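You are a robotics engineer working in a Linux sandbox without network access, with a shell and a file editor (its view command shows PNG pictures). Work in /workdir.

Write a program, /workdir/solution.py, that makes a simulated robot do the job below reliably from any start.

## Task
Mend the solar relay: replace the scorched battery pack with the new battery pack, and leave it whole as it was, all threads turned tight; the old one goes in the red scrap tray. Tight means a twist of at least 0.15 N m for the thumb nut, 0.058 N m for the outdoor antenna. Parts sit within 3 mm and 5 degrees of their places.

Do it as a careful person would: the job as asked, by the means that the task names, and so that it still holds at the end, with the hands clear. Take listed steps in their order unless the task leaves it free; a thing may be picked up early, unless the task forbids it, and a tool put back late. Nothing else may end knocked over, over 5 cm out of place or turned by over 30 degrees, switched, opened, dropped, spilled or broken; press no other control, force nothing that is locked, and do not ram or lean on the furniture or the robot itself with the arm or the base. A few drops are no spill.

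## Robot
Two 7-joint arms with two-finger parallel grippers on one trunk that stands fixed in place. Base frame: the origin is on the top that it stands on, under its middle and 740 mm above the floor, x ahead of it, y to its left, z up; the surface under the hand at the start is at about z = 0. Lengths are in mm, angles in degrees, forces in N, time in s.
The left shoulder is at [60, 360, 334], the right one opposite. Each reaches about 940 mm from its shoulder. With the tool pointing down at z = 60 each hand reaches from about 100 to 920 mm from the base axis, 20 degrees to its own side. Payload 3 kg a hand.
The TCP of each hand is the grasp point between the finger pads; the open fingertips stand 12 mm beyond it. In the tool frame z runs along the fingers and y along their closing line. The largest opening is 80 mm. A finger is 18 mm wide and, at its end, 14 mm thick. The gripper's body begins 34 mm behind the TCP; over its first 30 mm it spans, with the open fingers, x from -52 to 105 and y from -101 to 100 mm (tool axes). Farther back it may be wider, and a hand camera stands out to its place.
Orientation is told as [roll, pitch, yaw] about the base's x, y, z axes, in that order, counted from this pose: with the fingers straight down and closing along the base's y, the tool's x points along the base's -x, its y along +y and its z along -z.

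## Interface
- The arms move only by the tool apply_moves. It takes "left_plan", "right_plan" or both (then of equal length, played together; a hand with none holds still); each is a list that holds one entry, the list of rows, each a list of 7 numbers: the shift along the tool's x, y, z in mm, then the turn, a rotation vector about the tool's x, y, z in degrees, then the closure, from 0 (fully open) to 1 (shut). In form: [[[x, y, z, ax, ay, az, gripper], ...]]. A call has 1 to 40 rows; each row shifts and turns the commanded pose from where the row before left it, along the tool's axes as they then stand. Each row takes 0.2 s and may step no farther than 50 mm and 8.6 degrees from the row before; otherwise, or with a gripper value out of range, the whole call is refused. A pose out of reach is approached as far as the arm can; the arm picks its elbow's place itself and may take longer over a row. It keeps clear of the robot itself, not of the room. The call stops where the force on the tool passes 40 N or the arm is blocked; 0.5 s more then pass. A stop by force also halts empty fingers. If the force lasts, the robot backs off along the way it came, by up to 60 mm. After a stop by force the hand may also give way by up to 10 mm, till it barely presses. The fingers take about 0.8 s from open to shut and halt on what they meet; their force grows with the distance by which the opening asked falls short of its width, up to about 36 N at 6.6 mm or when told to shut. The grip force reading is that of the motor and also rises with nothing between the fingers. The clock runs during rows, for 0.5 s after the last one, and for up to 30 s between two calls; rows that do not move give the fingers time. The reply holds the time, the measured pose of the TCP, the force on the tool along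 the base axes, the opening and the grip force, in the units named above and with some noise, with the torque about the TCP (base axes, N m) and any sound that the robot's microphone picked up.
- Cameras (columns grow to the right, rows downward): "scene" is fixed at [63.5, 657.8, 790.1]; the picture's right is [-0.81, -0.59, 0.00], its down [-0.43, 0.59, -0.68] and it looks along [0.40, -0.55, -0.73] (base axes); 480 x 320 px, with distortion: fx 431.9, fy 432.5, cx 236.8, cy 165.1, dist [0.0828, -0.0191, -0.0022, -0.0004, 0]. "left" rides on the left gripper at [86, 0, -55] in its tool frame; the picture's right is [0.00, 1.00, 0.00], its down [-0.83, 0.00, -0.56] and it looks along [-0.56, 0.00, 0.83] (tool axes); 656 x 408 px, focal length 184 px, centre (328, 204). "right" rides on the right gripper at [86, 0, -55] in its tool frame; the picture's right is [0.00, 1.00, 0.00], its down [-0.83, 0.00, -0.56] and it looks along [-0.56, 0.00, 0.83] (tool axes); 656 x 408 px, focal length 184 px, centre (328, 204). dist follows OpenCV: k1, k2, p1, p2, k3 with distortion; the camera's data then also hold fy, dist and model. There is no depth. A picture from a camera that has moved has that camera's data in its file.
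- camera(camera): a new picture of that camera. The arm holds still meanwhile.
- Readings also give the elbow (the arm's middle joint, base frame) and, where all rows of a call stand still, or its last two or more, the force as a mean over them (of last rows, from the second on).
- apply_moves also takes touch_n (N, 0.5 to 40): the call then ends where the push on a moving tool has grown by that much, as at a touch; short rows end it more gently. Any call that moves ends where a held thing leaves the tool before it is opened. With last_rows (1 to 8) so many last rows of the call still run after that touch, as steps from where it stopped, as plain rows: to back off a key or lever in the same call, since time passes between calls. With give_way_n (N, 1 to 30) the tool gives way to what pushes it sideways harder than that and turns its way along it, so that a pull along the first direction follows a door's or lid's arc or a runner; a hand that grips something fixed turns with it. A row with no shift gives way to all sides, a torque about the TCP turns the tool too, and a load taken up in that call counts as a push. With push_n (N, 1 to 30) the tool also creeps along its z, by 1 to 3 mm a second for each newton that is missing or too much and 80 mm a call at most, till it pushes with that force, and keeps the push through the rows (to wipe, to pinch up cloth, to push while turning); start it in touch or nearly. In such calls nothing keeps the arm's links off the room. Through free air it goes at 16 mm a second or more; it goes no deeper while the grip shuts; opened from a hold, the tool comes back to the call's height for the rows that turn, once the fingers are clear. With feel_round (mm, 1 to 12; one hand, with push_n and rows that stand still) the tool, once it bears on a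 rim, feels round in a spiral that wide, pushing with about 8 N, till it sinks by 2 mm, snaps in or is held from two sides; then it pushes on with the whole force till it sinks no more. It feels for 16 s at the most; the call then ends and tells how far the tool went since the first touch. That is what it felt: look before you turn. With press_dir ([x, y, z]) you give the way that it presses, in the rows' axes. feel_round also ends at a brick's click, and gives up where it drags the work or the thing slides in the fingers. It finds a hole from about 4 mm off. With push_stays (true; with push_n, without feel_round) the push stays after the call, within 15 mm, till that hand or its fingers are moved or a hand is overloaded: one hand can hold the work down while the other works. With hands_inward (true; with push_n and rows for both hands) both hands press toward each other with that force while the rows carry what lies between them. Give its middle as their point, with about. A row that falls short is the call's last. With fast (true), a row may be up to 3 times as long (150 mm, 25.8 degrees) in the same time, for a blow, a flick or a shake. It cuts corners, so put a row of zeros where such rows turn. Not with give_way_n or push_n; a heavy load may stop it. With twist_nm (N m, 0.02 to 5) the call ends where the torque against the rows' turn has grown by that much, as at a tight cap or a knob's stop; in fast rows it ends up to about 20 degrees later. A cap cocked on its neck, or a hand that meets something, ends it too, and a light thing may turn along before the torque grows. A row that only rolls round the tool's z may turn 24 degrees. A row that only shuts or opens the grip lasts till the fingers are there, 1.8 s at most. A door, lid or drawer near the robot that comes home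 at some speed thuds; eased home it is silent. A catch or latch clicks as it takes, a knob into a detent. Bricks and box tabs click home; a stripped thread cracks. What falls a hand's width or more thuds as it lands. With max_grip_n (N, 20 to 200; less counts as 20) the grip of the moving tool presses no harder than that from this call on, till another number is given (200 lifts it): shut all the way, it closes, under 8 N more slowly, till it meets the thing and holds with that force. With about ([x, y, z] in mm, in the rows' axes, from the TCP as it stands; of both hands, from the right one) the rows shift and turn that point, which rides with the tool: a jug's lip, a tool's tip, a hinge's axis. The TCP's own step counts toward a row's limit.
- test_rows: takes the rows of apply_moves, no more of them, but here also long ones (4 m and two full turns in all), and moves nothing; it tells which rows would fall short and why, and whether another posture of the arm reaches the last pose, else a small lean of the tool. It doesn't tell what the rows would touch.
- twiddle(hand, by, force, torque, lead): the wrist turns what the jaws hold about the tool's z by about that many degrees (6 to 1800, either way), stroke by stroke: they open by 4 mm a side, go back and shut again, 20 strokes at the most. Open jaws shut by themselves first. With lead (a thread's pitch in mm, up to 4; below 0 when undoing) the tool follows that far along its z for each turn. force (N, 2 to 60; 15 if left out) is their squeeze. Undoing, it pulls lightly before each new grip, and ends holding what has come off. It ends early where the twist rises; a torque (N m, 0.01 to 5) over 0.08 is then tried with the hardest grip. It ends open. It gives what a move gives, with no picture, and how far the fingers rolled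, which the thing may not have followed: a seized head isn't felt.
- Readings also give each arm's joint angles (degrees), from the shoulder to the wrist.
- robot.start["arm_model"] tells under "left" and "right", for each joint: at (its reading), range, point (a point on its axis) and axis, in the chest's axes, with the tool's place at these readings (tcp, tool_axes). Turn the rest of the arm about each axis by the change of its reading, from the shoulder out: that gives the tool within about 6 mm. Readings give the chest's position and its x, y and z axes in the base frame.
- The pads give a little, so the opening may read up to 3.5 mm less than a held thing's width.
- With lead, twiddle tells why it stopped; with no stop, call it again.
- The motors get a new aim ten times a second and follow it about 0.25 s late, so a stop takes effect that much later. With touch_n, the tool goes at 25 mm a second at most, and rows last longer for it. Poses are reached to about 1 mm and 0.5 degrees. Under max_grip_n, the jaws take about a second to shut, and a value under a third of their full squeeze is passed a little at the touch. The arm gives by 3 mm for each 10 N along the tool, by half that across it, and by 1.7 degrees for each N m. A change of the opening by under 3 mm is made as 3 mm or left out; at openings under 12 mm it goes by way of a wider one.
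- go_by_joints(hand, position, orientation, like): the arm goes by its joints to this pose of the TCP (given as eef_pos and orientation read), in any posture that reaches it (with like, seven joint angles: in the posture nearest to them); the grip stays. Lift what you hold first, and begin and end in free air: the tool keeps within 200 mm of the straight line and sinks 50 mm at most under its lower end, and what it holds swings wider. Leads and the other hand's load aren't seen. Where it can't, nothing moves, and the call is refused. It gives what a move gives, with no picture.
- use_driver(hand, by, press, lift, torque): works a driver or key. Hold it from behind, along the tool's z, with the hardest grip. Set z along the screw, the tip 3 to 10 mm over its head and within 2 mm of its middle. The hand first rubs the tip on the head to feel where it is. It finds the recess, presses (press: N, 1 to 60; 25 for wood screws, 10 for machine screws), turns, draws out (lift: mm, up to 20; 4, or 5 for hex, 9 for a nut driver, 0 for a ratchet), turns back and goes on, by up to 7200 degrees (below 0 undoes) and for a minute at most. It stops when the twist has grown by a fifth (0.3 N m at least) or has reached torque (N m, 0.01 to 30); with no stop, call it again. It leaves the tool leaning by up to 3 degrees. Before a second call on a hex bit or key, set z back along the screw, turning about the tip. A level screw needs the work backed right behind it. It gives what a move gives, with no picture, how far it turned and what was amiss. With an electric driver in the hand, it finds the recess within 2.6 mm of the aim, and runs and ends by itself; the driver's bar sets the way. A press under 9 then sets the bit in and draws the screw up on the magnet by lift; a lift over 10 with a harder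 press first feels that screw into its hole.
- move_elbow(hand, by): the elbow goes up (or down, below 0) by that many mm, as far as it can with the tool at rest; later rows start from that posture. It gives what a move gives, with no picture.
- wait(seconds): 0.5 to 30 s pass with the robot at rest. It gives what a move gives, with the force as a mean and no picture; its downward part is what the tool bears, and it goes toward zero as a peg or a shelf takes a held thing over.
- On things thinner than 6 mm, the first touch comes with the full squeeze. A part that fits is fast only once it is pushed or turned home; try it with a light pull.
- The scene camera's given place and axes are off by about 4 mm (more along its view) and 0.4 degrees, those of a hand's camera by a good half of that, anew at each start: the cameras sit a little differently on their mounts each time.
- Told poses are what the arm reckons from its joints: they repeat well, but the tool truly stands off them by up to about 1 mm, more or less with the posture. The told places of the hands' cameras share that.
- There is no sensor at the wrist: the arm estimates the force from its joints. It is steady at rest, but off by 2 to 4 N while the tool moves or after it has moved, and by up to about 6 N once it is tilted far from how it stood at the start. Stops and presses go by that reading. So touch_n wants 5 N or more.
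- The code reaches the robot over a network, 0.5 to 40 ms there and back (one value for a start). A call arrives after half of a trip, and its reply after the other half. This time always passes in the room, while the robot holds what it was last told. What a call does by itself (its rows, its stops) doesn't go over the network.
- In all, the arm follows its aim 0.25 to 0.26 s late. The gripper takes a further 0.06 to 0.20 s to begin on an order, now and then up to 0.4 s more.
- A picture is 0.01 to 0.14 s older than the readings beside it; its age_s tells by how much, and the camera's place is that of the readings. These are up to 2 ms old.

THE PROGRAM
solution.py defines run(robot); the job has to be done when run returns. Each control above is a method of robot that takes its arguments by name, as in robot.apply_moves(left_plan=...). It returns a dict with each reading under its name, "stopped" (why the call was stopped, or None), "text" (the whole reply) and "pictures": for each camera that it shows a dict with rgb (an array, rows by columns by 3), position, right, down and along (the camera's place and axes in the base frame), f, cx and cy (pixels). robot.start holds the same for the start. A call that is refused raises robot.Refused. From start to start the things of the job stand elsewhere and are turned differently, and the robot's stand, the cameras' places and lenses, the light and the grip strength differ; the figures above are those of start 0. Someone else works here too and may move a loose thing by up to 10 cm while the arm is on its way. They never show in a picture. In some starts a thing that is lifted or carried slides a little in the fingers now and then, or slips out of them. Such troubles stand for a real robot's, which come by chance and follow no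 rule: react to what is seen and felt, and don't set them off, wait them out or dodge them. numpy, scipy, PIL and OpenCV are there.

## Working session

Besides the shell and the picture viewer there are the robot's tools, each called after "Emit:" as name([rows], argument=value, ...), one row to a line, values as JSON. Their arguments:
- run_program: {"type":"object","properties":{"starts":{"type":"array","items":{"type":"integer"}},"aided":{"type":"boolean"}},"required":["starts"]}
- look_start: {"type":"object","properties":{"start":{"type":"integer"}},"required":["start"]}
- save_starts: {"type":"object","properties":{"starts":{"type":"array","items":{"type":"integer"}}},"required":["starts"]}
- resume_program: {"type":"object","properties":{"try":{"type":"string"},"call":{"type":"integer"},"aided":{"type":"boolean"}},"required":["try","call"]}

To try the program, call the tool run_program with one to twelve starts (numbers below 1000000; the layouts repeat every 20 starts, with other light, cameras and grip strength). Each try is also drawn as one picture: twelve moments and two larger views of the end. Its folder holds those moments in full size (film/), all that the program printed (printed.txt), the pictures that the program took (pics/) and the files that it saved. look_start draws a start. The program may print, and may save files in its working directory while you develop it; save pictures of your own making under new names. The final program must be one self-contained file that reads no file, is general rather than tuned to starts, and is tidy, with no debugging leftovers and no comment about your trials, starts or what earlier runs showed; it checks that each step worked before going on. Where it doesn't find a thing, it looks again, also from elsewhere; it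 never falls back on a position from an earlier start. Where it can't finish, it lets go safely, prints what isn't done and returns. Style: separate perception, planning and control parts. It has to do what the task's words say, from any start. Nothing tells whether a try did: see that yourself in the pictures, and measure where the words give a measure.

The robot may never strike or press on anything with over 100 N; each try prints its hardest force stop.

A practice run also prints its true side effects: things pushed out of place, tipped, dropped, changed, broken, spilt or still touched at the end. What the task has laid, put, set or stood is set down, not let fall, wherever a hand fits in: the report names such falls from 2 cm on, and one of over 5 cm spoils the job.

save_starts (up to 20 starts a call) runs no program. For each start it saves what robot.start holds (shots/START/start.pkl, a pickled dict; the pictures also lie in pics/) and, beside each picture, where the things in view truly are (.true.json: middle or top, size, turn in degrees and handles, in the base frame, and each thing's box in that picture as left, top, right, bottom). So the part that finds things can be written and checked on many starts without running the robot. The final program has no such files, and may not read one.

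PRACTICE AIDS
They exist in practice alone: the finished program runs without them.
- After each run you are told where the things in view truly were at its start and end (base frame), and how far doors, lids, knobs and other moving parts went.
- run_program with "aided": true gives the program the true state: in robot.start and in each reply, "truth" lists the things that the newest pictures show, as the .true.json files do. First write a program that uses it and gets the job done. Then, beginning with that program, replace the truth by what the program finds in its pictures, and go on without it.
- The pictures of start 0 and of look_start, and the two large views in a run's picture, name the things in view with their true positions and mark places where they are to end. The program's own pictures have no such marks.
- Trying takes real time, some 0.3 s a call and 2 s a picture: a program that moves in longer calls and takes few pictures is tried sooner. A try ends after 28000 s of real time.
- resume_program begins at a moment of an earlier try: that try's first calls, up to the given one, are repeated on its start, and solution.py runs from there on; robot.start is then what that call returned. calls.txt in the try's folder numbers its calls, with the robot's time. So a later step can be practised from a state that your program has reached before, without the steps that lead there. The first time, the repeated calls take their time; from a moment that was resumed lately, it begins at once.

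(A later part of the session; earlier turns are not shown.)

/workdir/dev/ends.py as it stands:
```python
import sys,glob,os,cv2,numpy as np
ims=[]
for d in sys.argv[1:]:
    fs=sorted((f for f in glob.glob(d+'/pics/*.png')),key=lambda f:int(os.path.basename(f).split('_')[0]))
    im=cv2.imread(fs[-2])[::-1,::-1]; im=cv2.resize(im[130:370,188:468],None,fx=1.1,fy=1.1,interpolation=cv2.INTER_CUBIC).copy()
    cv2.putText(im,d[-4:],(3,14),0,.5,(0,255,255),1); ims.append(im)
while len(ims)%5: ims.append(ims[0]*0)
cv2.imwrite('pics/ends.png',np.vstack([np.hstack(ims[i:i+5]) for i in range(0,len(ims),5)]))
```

Emit:
run_program(starts=[9312,9332,9305,9318,9302,9309,9303,9307,9310,9314,9317,9319])

```text
start 9312: the program ran to its end; ended at 958 s after 588 calls; force stops 0; side effects: none; picture: runs/091_start9312/film.png
truly, at the start (base frame, mm): relay base middle [280.0, 54.0, 38.0], turned -122.0 degrees; solar cover middle [280.0, 54.0, 47.0], turned -122.0 degrees; new battery pack middle [361.0, 225.0, 10.0], turned 145.0 degrees; thumb nut middle [304.0, 91.0, 75.0], turned -122.0 degrees; thumb nut middle [257.0, 17.0, 75.0], turned -122.0 degrees; outdoor antenna middle [339.0, 99.0, 115.0], turned -122.0 degrees; red scrap tray top [445.0, -264.0, 4.0], turned -105.0 degrees; leaflet middle [549.0, 72.0, 133.0], turned -95.0 degrees; red scrap tray middle [445.0, -264.0, 12.0], turned -105.0 degrees
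truly, at the end (base frame, mm): relay base middle [280.0, 45.0, 38.0], turned -123.0 degrees; solar cover middle [280.0, 45.0, 47.0], turned -123.0 degrees; thumb nut middle [304.0, 82.0, 75.0], turned -107.0 degrees; thumb nut middle [256.0, 8.0, 75.0], turned -180.0 degrees; outdoor antenna middle [340.0, 90.0, 115.0], turned 96.0 degrees; scorched battery pack middle [445.0, -263.0, 14.0], turned -105.0 degrees; red scrap tray top [445.0, -264.0, 4.0], turned -105.0 degrees
The thumb nut is tight: it took 0.32 N m.
The thumb nut is tight: it took 0.26 N m.
The antenna is tight: it took 0.11 N m.
The relay is mended.

start 9332: the program ran to its end; ended at 976 s after 604 calls; force stops 0; side effects: none; picture: runs/091_start9332/film.png
truly, at the start (base frame, mm): relay base middle [280.0, 54.0, 38.0], turned -122.0 degrees; solar cover middle [280.0, 54.0, 47.0], turned -122.0 degrees; new battery pack middle [361.0, 225.0, 10.0], turned 145.0 degrees; thumb nut middle [304.0, 91.0, 75.0], turned -122.0 degrees; thumb nut middle [257.0, 17.0, 75.0], turned -122.0 degrees; outdoor antenna middle [339.0, 99.0, 115.0], turned -122.0 degrees; red scrap tray top [445.0, -263.0, 4.0], turned -105.0 degrees; leaflet middle [549.0, 72.0, 133.0], turned -95.0 degrees; red scrap tray middle [445.0, -263.0, 12.0], turned -105.0 degrees
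truly, at the end (base frame, mm): relay base middle [279.0, 54.0, 38.0], turned -120.0 degrees; solar cover middle [279.0, 55.0, 47.0], turned -120.0 degrees; new battery pack middle [279.0, 54.0, 20.0], turned -120.0 degrees; thumb nut middle [301.0, 92.0, 75.0], turned 173.0 degrees; thumb nut middle [257.0, 16.0, 75.0], turned 179.0 degrees; outdoor antenna middle [336.0, 102.0, 115.0], turned 97.0 degrees; scorched battery pack middle [444.0, -264.0, 14.0], turned -105.0 degrees; red scrap tray top [445.0, -263.0, 4.0], turned -105.0 degrees
The thumb nut is tight: it took 0.32 N m.
The thumb nut is tight: it took 0.29 N m.
The antenna is tight: it took 0.16 N m.
The relay is mended.

start 9305: the program ran to its end; ended at 1007 s after 630 calls; force stops 0; side effects: none; picture: runs/091_start9305/film.png
truly, at the start (base frame, mm): relay base middle [333.0, 184.0, 38.0], turned -135.0 degrees; solar cover middle [333.0, 184.0, 47.0], turned -135.0 degrees; new battery pack middle [520.0, 317.0, 10.0], turned 76.0 degrees; thumb nut middle [364.0, 215.0, 75.0], turned -135.0 degrees; thumb nut middle [302.0, 153.0, 75.0], turned -135.0 degrees; outdoor antenna middle [401.0, 215.0, 115.0], turned -135.0 degrees; red scrap tray top [332.0, -108.0, 4.0], turned -65.0 degrees; leaflet middle [629.0, -72.0, 133.0], turned -96.0 degrees; red scrap tray middle [332.0, -108.0, 12.0], turned -65.0 degrees
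truly, at the end (base frame, mm): relay base middle [334.0, 186.0, 38.0], turned -134.0 degrees; short sleeve middle [364.0, 218.0, 41.0], turned -143.0 degrees; solar cover middle [334.0, 187.0, 47.0], turned -134.0 degrees; new battery pack middle [334.0, 186.0, 20.0], turned -134.0 degrees; thumb nut middle [365.0, 218.0, 75.0], turned 162.0 degrees; thumb nut middle [304.0, 154.0, 75.0], turned 154.0 degrees; outdoor antenna middle [401.0, 219.0, 115.0], turned 87.0 degrees; scorched battery pack middle [332.0, -108.0, 14.0], turned -65.0 degrees; red scrap tray top [332.0, -108.0, 4.0], turned -65.0 degrees
The thumb nut is tight: it took 0.33 N m.
The thumb nut is tight: it took 0.33 N m.
The antenna is tight: it took 0.13 N m.
The relay is mended.

start 9318: the program ran to its end; ended at 962 s after 586 calls; force stops 0; side effects: none; picture: runs/091_start9318/film.png
truly, at the start (base frame, mm): relay base middle [256.0, 120.0, 38.0], turned -137.0 degrees; solar cover middle [256.0, 120.0, 47.0], turned -137.0 degrees; new battery pack middle [419.0, 260.0, 10.0], turned -118.0 degrees; thumb nut middle [289.0, 150.0, 75.0], turned -137.0 degrees; thumb nut middle [224.0, 90.0, 75.0], turned -137.0 degrees; outdoor antenna middle [325.0, 149.0, 115.0], turned -137.0 degrees; red scrap tray top [291.0, -342.0, 4.0], turned -60.0 degrees; leaflet middle [553.0, -23.0, 133.0], turned -102.0 degrees
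truly, at the end (base frame, mm): relay base middle [256.0, 120.0, 38.0], turned -135.0 degrees; solar cover middle [256.0, 121.0, 47.0], turned -135.0 degrees; new battery pack middle [256.0, 120.0, 20.0], turned -135.0 degrees; thumb nut middle [287.0, 151.0, 75.0], turned 138.0 degrees; thumb nut middle [225.0, 89.0, 75.0], turned 166.0 degrees; outdoor antenna middle [324.0, 151.0, 115.0], turned 82.0 degrees; scorched battery pack middle [300.0, -358.0, 14.0], turned -31.0 degrees; red scrap tray top [291.0, -342.0, 4.0], turned -60.0 degrees
The thumb nut is tight: it took 0.25 N m.
The thumb nut is tight: it took 0.22 N m.
The antenna is tight: it took 0.20 N m.
The relay is mended.

start 9302: the program ran to its end; ended at 1020 s after 631 calls; force stops 0; side effects: none; picture: runs/091_start9302/film.png
truly, at the start (base frame, mm): relay base middle [278.0, 56.0, 38.0], turned -132.0 degrees; solar cover middle [278.0, 56.0, 47.0], turned -132.0 degrees; new battery pack middle [282.0, 228.0, 10.0], turned 177.0 degrees; thumb nut middle [308.0, 89.0, 75.0], turned -132.0 degrees; thumb nut middle [249.0, 24.0, 75.0], turned -132.0 degrees; outdoor antenna middle [345.0, 91.0, 115.0], turned -132.0 degrees; red scrap tray top [293.0, -167.0, 4.0], turned 145.0 degrees; leaflet middle [567.0, -148.0, 133.0], turned -77.0 degrees; red scrap tray middle [293.0, -167.0, 12.0], turned 145.0 degrees
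truly, at the end (base frame, mm): relay base middle [287.0, 56.0, 38.0], turned -132.0 degrees; solar cover middle [288.0, 56.0, 47.0], turned -132.0 degrees; new battery pack middle [287.0, 56.0, 20.0], turned -132.0 degrees; thumb nut middle [316.0, 88.0, 75.0], turned 156.0 degrees; outdoor antenna middle [353.0, 90.0, 115.0], turned 96.0 degrees
The thumb nut is tight: it took 0.23 N m.
The thumb nut is tight: it took 0.27 N m.
The antenna is tight: it took 0.13 N m.
The relay is mended.

start 9309: the program ran to its end; ended at 1069 s after 649 calls; force stops 0; side effects: none; picture: runs/091_start9309/film.png
truly, at the start (base frame, mm): relay base middle [209.0, -123.0, 38.0], turned -123.0 degrees; solar cover middle [209.0, -123.0, 47.0], turned -123.0 degrees; new battery pack middle [197.0, 105.0, 10.0], turned 70.0 degrees; thumb nut middle [233.0, -86.0, 75.0], turned -123.0 degrees; thumb nut middle [185.0, -160.0, 75.0], turned -123.0 degrees; outdoor antenna middle [269.0, -78.0, 115.0], turned -123.0 degrees; red scrap tray top [378.0, -341.0, 4.0], turned -84.0 degrees; leaflet middle [588.0, 48.0, 133.0], turned -90.0 degrees; red scrap tray middle [378.0, -341.0, 12.0], turned -84.0 degrees
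truly, at the end (base frame, mm): relay base middle [212.0, -122.0, 38.0], turned -125.0 degrees; solar cover middle [212.0, -123.0, 47.0], turned -126.0 degrees; thumb nut middle [237.0, -86.0, 75.0], turned 147.0 degrees; thumb nut middle [186.0, -158.0, 75.0], turned 147.0 degrees; outdoor antenna middle [274.0, -80.0, 115.0], turned 96.0 degrees; scorched battery pack middle [376.0, -323.0, 14.0], turned -84.0 degrees; red scrap tray top [378.0, -341.0, 4.0], turned -84.0 degrees
The thumb nut is tight: it took 0.28 N m.
The thumb nut is tight: it took 0.31 N m.
The antenna is tight: it took 0.13 N m.
The relay is mended.

start 9303: the program ran to its end; ended at 982 s after 639 calls; force stops 0; side effects: none; picture: runs/091_start9303/film.png
truly, at the start (base frame, mm): relay base middle [186.0, 128.0, 38.0], turned -72.0 degrees; solar cover middle [186.0, 128.0, 47.0], turned -72.0 degrees; new battery pack middle [329.0, 118.0, 10.0], turned -13.0 degrees; thumb nut middle [172.0, 170.0, 75.0], turned -72.0 degrees; thumb nut middle [199.0, 86.0, 75.0], turned -72.0 degrees; outdoor antenna middle [189.0, 202.0, 115.0], turned -72.0 degrees; red scrap tray top [320.0, -94.0, 4.0], turned -58.0 degrees; leaflet middle [576.0, 55.0, 133.0], turned -91.0 degrees; red scrap tray middle [320.0, -94.0, 12.0], turned -58.0 degrees
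truly, at the end (base frame, mm): relay base middle [181.0, 130.0, 38.0], turned -72.0 degrees; solar cover middle [181.0, 130.0, 47.0], turned -72.0 degrees; new battery pack middle [181.0, 130.0, 20.0], turned -72.0 degrees; thumb nut middle [167.0, 172.0, 75.0], turned -133.0 degrees; thumb nut middle [195.0, 88.0, 75.0], turned -146.0 degrees; outdoor antenna middle [184.0, 204.0, 115.0], turned 165.0 degrees
The thumb nut is tight: it took 0.24 N m.
The thumb nut is tight: it took 0.30 N m.
The antenna is tight: it took 0.12 N m.
The relay is mended.

start 9307: the program ran to its end; ended at 1034 s after 621 calls; force stops 0; side effects: none; picture: runs/091_start9307/film.png
truly, at the start (base frame, mm): relay base middle [262.0, -135.0, 38.0], turned -112.0 degrees; solar cover middle [262.0, -135.0, 47.0], turned -112.0 degrees; new battery pack middle [338.0, 163.0, 10.0], turned 31.0 degrees; thumb nut middle [279.0, -94.0, 75.0], turned -112.0 degrees; thumb nut middle [246.0, -176.0, 75.0], turned -112.0 degrees; outdoor antenna middle [312.0, -80.0, 115.0], turned -112.0 degrees; red scrap tray top [227.0, -377.0, 4.0], turned -103.0 degrees; leaflet middle [559.0, -13.0, 133.0], turned -90.0 degrees; red scrap tray middle [227.0, -377.0, 12.0], turned -103.0 degrees
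truly, at the end (base frame, mm): relay base middle [259.0, -130.0, 38.0], turned -114.0 degrees; solar cover middle [259.0, -129.0, 47.0], turned -114.0 degrees; thumb nut middle [277.0, -90.0, 75.0], turned 171.0 degrees; thumb nut middle [242.0, -170.0, 75.0], turned -174.0 degrees; outdoor antenna middle [312.0, -76.0, 115.0], turned 118.0 degrees; scorched battery pack middle [227.0, -373.0, 14.0], turned -134.0 degrees; red scrap tray top [227.0, -377.0, 4.0], turned -103.0 degrees
Setback with the old pack: the arm finds no way.
The thumb nut is tight: it took 0.21 N m.
The thumb nut is tight: it took 0.33 N m.
The antenna is tight: it took 0.14 N m.
The relay is mended.

start 9310: the program ran to its end; ended at 975 s after 603 calls; force stops 0; side effects: none; picture: runs/091_start9310/film.png
truly, at the start (base frame, mm): relay base middle [390.0, -62.0, 38.0], turned -175.0 degrees; solar cover middle [390.0, -62.0, 47.0], turned -175.0 degrees; new battery pack middle [344.0, 131.0, 10.0], turned -9.0 degrees; thumb nut middle [434.0, -59.0, 75.0], turned -175.0 degrees; thumb nut middle [346.0, -66.0, 75.0], turned -175.0 degrees; outdoor antenna middle [462.0, -83.0, 115.0], turned -175.0 degrees; red scrap tray top [408.0, -223.0, 4.0], turned -117.0 degrees; leaflet middle [649.0, 16.0, 133.0], turned -81.0 degrees; red scrap tray middle [408.0, -223.0, 12.0], turned -117.0 degrees
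truly, at the end (base frame, mm): relay base middle [389.0, -64.0, 38.0], turned -177.0 degrees; solar cover middle [389.0, -64.0, 47.0], turned -177.0 degrees; thumb nut middle [433.0, -61.0, 75.0], turned 108.0 degrees; thumb nut middle [345.0, -67.0, 75.0], turned 80.0 degrees; outdoor antenna middle [461.0, -86.0, 115.0], turned 55.0 degrees; scorched battery pack middle [408.0, -223.0, 14.0], turned -117.0 degrees; red scrap tray top [408.0, -223.0, 4.0], turned -117.0 degrees
The thumb nut is tight: it took 0.33 N m.
The thumb nut is tight: it took 0.26 N m.
The antenna is tight: it took 0.12 N m.
The relay is mended.

start 9314: the program ran to its end; ended at 960 s after 604 calls; force stops 0; side effects: none; picture: runs/091_start9314/film.png
truly, at the start (base frame, mm): relay base middle [365.0, 67.0, 38.0], turned -93.0 degrees; solar cover middle [365.0, 67.0, 47.0], turned -93.0 degrees; new battery pack middle [432.0, 249.0, 10.0], turned 156.0 degrees; thumb nut middle [367.0, 111.0, 75.0], turned -93.0 degrees; thumb nut middle [362.0, 23.0, 75.0], turned -93.0 degrees; outdoor antenna middle [395.0, 135.0, 115.0], turned -93.0 degrees; red scrap tray top [324.0, -364.0, 4.0], turned -79.0 degrees; leaflet middle [657.0, -48.0, 133.0], turned -96.0 degrees
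truly, at the end (base frame, mm): relay base middle [367.0, 69.0, 38.0], turned -95.0 degrees; solar cover middle [368.0, 69.0, 47.0], turned -95.0 degrees; thumb nut middle [371.0, 113.0, 75.0], turned 175.0 degrees; thumb nut middle [363.0, 25.0, 75.0], turned -157.0 degrees; outdoor antenna middle [399.0, 137.0, 115.0], turned 124.0 degrees; scorched battery pack middle [321.0, -346.0, 14.0], turned -79.0 degrees; red scrap tray top [324.0, -364.0, 4.0], turned -79.0 degrees
The thumb nut is tight: it took 0.29 N m.
The thumb nut is tight: it took 0.28 N m.
The antenna is tight: it took 0.10 N m.
The relay is mended.

start 9317: the program ran to its end; ended at 965 s after 593 calls; force stops 0; side effects: none; picture: runs/091_start9317/film.png
truly, at the start (base frame, mm): relay base middle [230.0, 84.0, 38.0], turned -177.0 degrees; solar cover middle [230.0, 84.0, 47.0], turned -177.0 degrees; new battery pack middle [349.0, 268.0, 10.0], turned 113.0 degrees; thumb nut middle [274.0, 87.0, 75.0], turned -177.0 degrees; thumb nut middle [186.0, 82.0, 75.0], turned -177.0 degrees; outdoor antenna middle [301.0, 62.0, 115.0], turned -177.0 degrees; red scrap tray top [313.0, -301.0, 4.0], turned -90.0 degrees; leaflet middle [612.0, 149.0, 133.0], turned -92.0 degrees
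truly, at the end (base frame, mm): relay base middle [232.0, 84.0, 38.0], turned -175.0 degrees; solar cover middle [233.0, 84.0, 47.0], turned -175.0 degrees; thumb nut middle [276.0, 88.0, 75.0], turned 109.0 degrees; thumb nut middle [188.0, 80.0, 75.0], turned 109.0 degrees; outdoor antenna middle [304.0, 64.0, 115.0], turned 46.0 degrees; scorched battery pack middle [316.0, -280.0, 14.0], turned -180.0 degrees; red scrap tray top [313.0, -301.0, 4.0], turned -90.0 degrees
The thumb nut is tight: it took 0.23 N m.
The thumb nut is tight: it took 0.21 N m.
The antenna is tight: it took 0.19 N m.
The relay is mended.

start 9319: the program ran to its end; ended at 1056 s after 679 calls; force stops 0; side effects: none; picture: runs/091_start9319/film.png
truly, at the start (base frame, mm): relay base middle [284.0, -34.0, 38.0], turned -114.0 degrees; solar cover middle [284.0, -34.0, 47.0], turned -114.0 degrees; new battery pack middle [147.0, 80.0, 10.0], turned -9.0 degrees; thumb nut middle [302.0, 7.0, 75.0], turned -114.0 degrees; thumb nut middle [267.0, -74.0, 75.0], turned -114.0 degrees; outdoor antenna middle [337.0, 20.0, 115.0], turned -114.0 degrees; red scrap tray top [480.0, -237.0, 4.0], turned -120.0 degrees; leaflet middle [559.0, 94.0, 133.0], turned -96.0 degrees; red scrap tray middle [480.0, -237.0, 12.0], turned -120.0 degrees
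truly, at the end (base frame, mm): relay base middle [287.0, -34.0, 38.0], turned -114.0 degrees; solar cover middle [287.0, -34.0, 47.0], turned -114.0 degrees; thumb nut middle [304.0, 6.0, 75.0], turned 172.0 degrees; outdoor antenna middle [338.0, 20.0, 115.0], turned 41.0 degrees; scorched battery pack middle [480.0, -236.0, 14.0], turned -121.0 degrees; red scrap tray top [480.0, -237.0, 4.0], turned -120.0 degrees
Setback with the new pack: a part has slipped out.
Setback with the sleeve: the sleeve has been moved.
Setback with the sleeve: the sleeve has been moved.
Setback with the cover: a part has slipped out.
The thumb nut is tight: it took 0.20 N m.
The thumb nut is tight: it took 0.36 N m.
The antenna is tight: it took 0.12 N m.
The relay is mended.
```

```bash
cd /workdir && python3 dev/ends.py runs/091_* && python3 - <<'E'
import glob,numpy as np
from PIL import Image, ImageDraw
ds=['091_start9302','091_start9303','088_start8211','088_start8217']
s=Image.new('RGB',(1312,816))
for i,d in enumerate(ds):
    fs=sorted(glob.glob(f'runs/{d}/pics/*.png'),key=lambda p:int(p.split('/')[-1].split('_')[0]))[-25:]
    def red(f):
        a=np.array(Image.open(f).convert('RGB')).astype(float); return ((a[...,0]>2.2*a[...,1])&(a[...,0]>50)).sum()
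    f=max(fs,key=red)
    im=Image.open(f).convert('RGB'); ImageDraw.Draw(im).text((5,5),d+' '+f[-14:],fill='yellow'); s.paste(im,((i%2)*656,(i//2)*408))
s.save('pics/trays.png')
E
cmp solution.py dev/final_091.py && cmp solution.py runs/091_start9319/solution.py && grep -n "#" solution.py | grep -v "# ===\|# -----" | cut -c1-150; grep -n "open(\|import " solution.py
```

```text
39:# Geometry
342:# Perception
1038:        is_slender = part.model is ANTENNA  # its long edges fit however far it has slid
1119:# Planning
1121:# A stance is a pose of the tool as (x, y, z, yaw, lean about its x, lean about its y).
1122:# Its yaw is not wrapped: it tells how far the wrist is wound.
1626:# Control
1811:# Job
1817:SAG = 9  # by how much a carried part may slide down in the fingers unseen
1818:STROKE, STROKE_YAW = 60, 10  # a tightening stroke, and the hand's yaw on the relay from which it misses post and handle
11:import contextlib
12:import functools
13:import itertools
14:import math
16:import cv2
17:import numpy as np
18:from scipy.spatial import ConvexHull
19:from scipy.spatial.transform import Rotation
```

View /workdir/pics/ends.png

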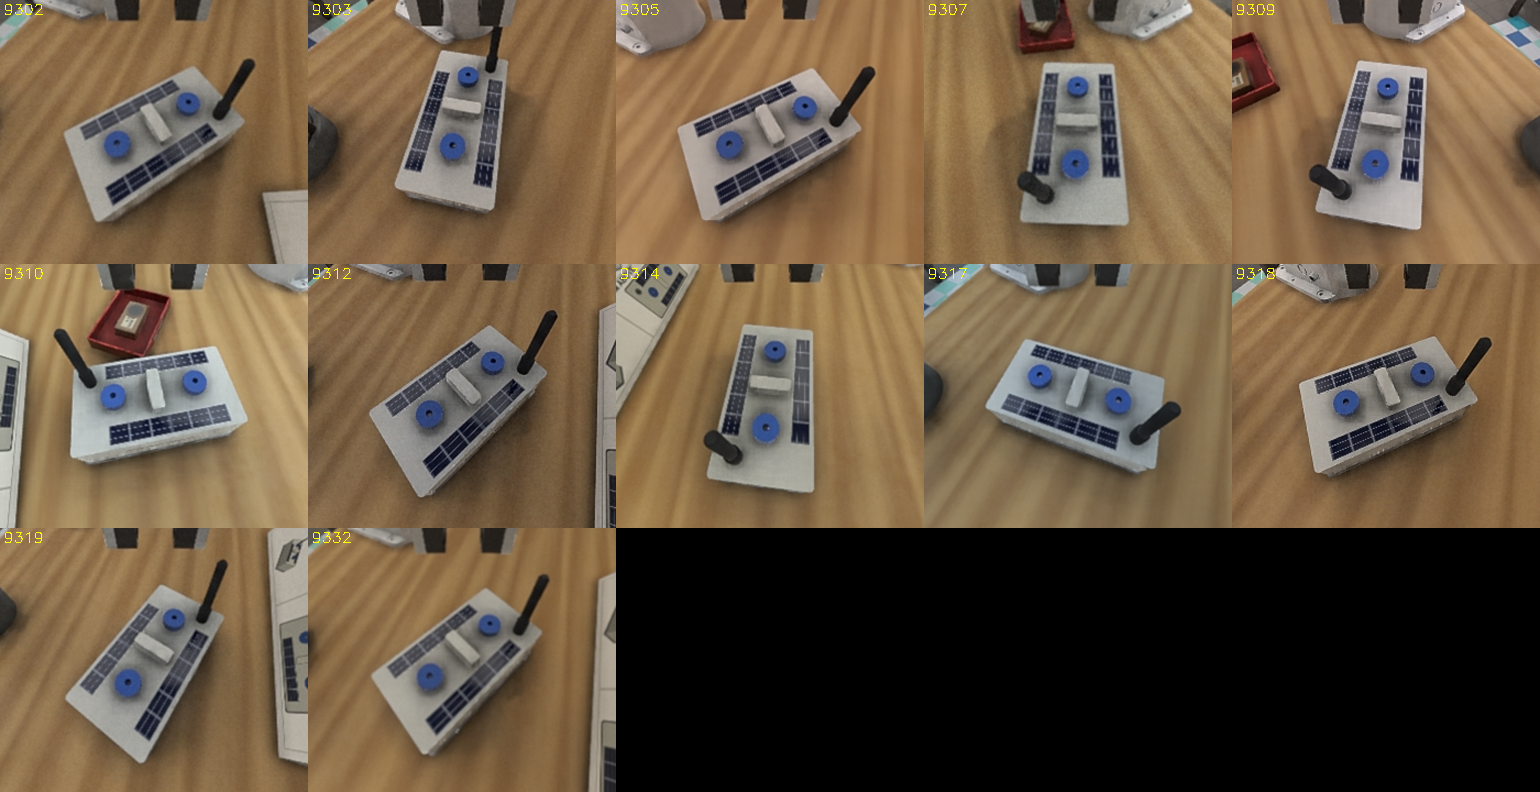

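View /workdir/pics/trays.png

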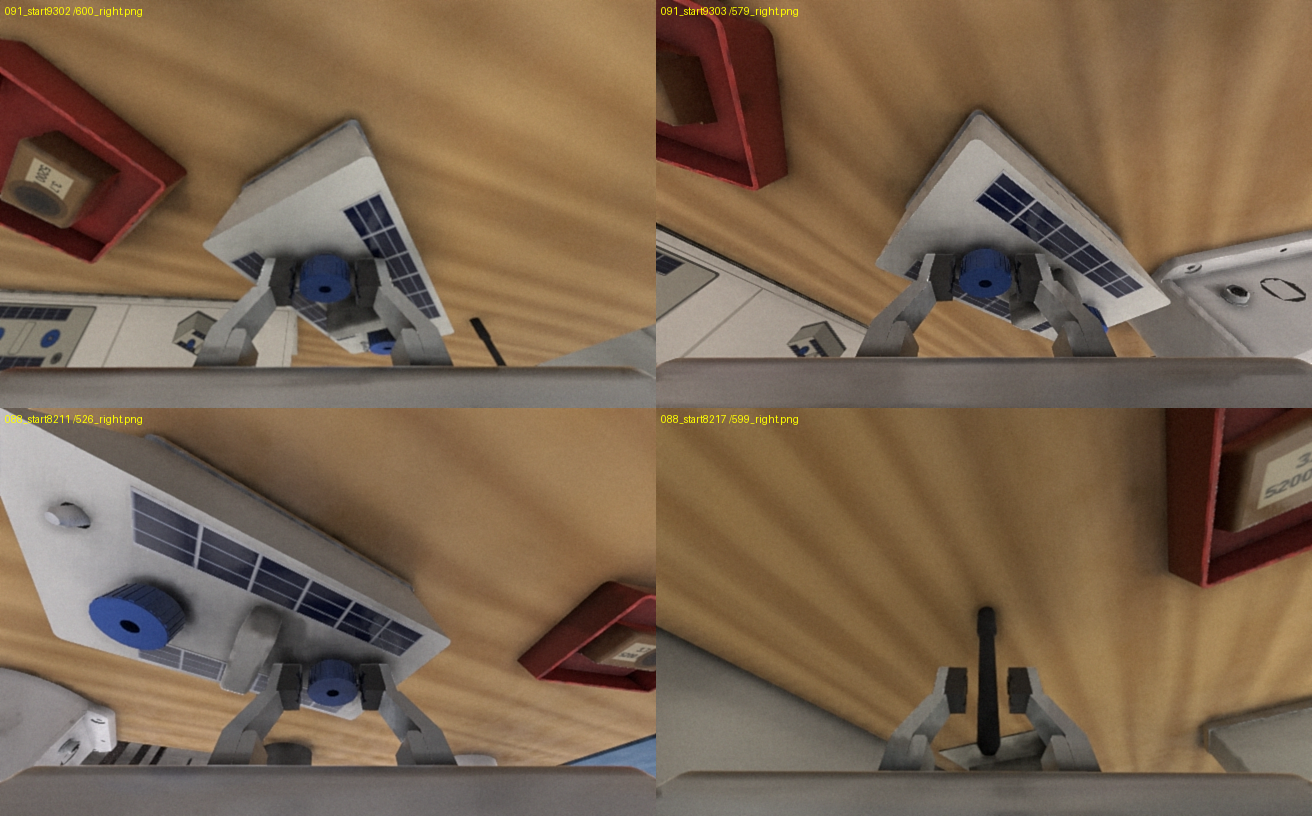

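```bash
cd /workdir && cmp solution.py dev/final_091.py && echo same && python3 -m py_compile solution.py && wc -l solution.py && grep -n "open(\|truth\|pickle\|DEV" solution.py | head
```

```text
same
2372 solution.py
```

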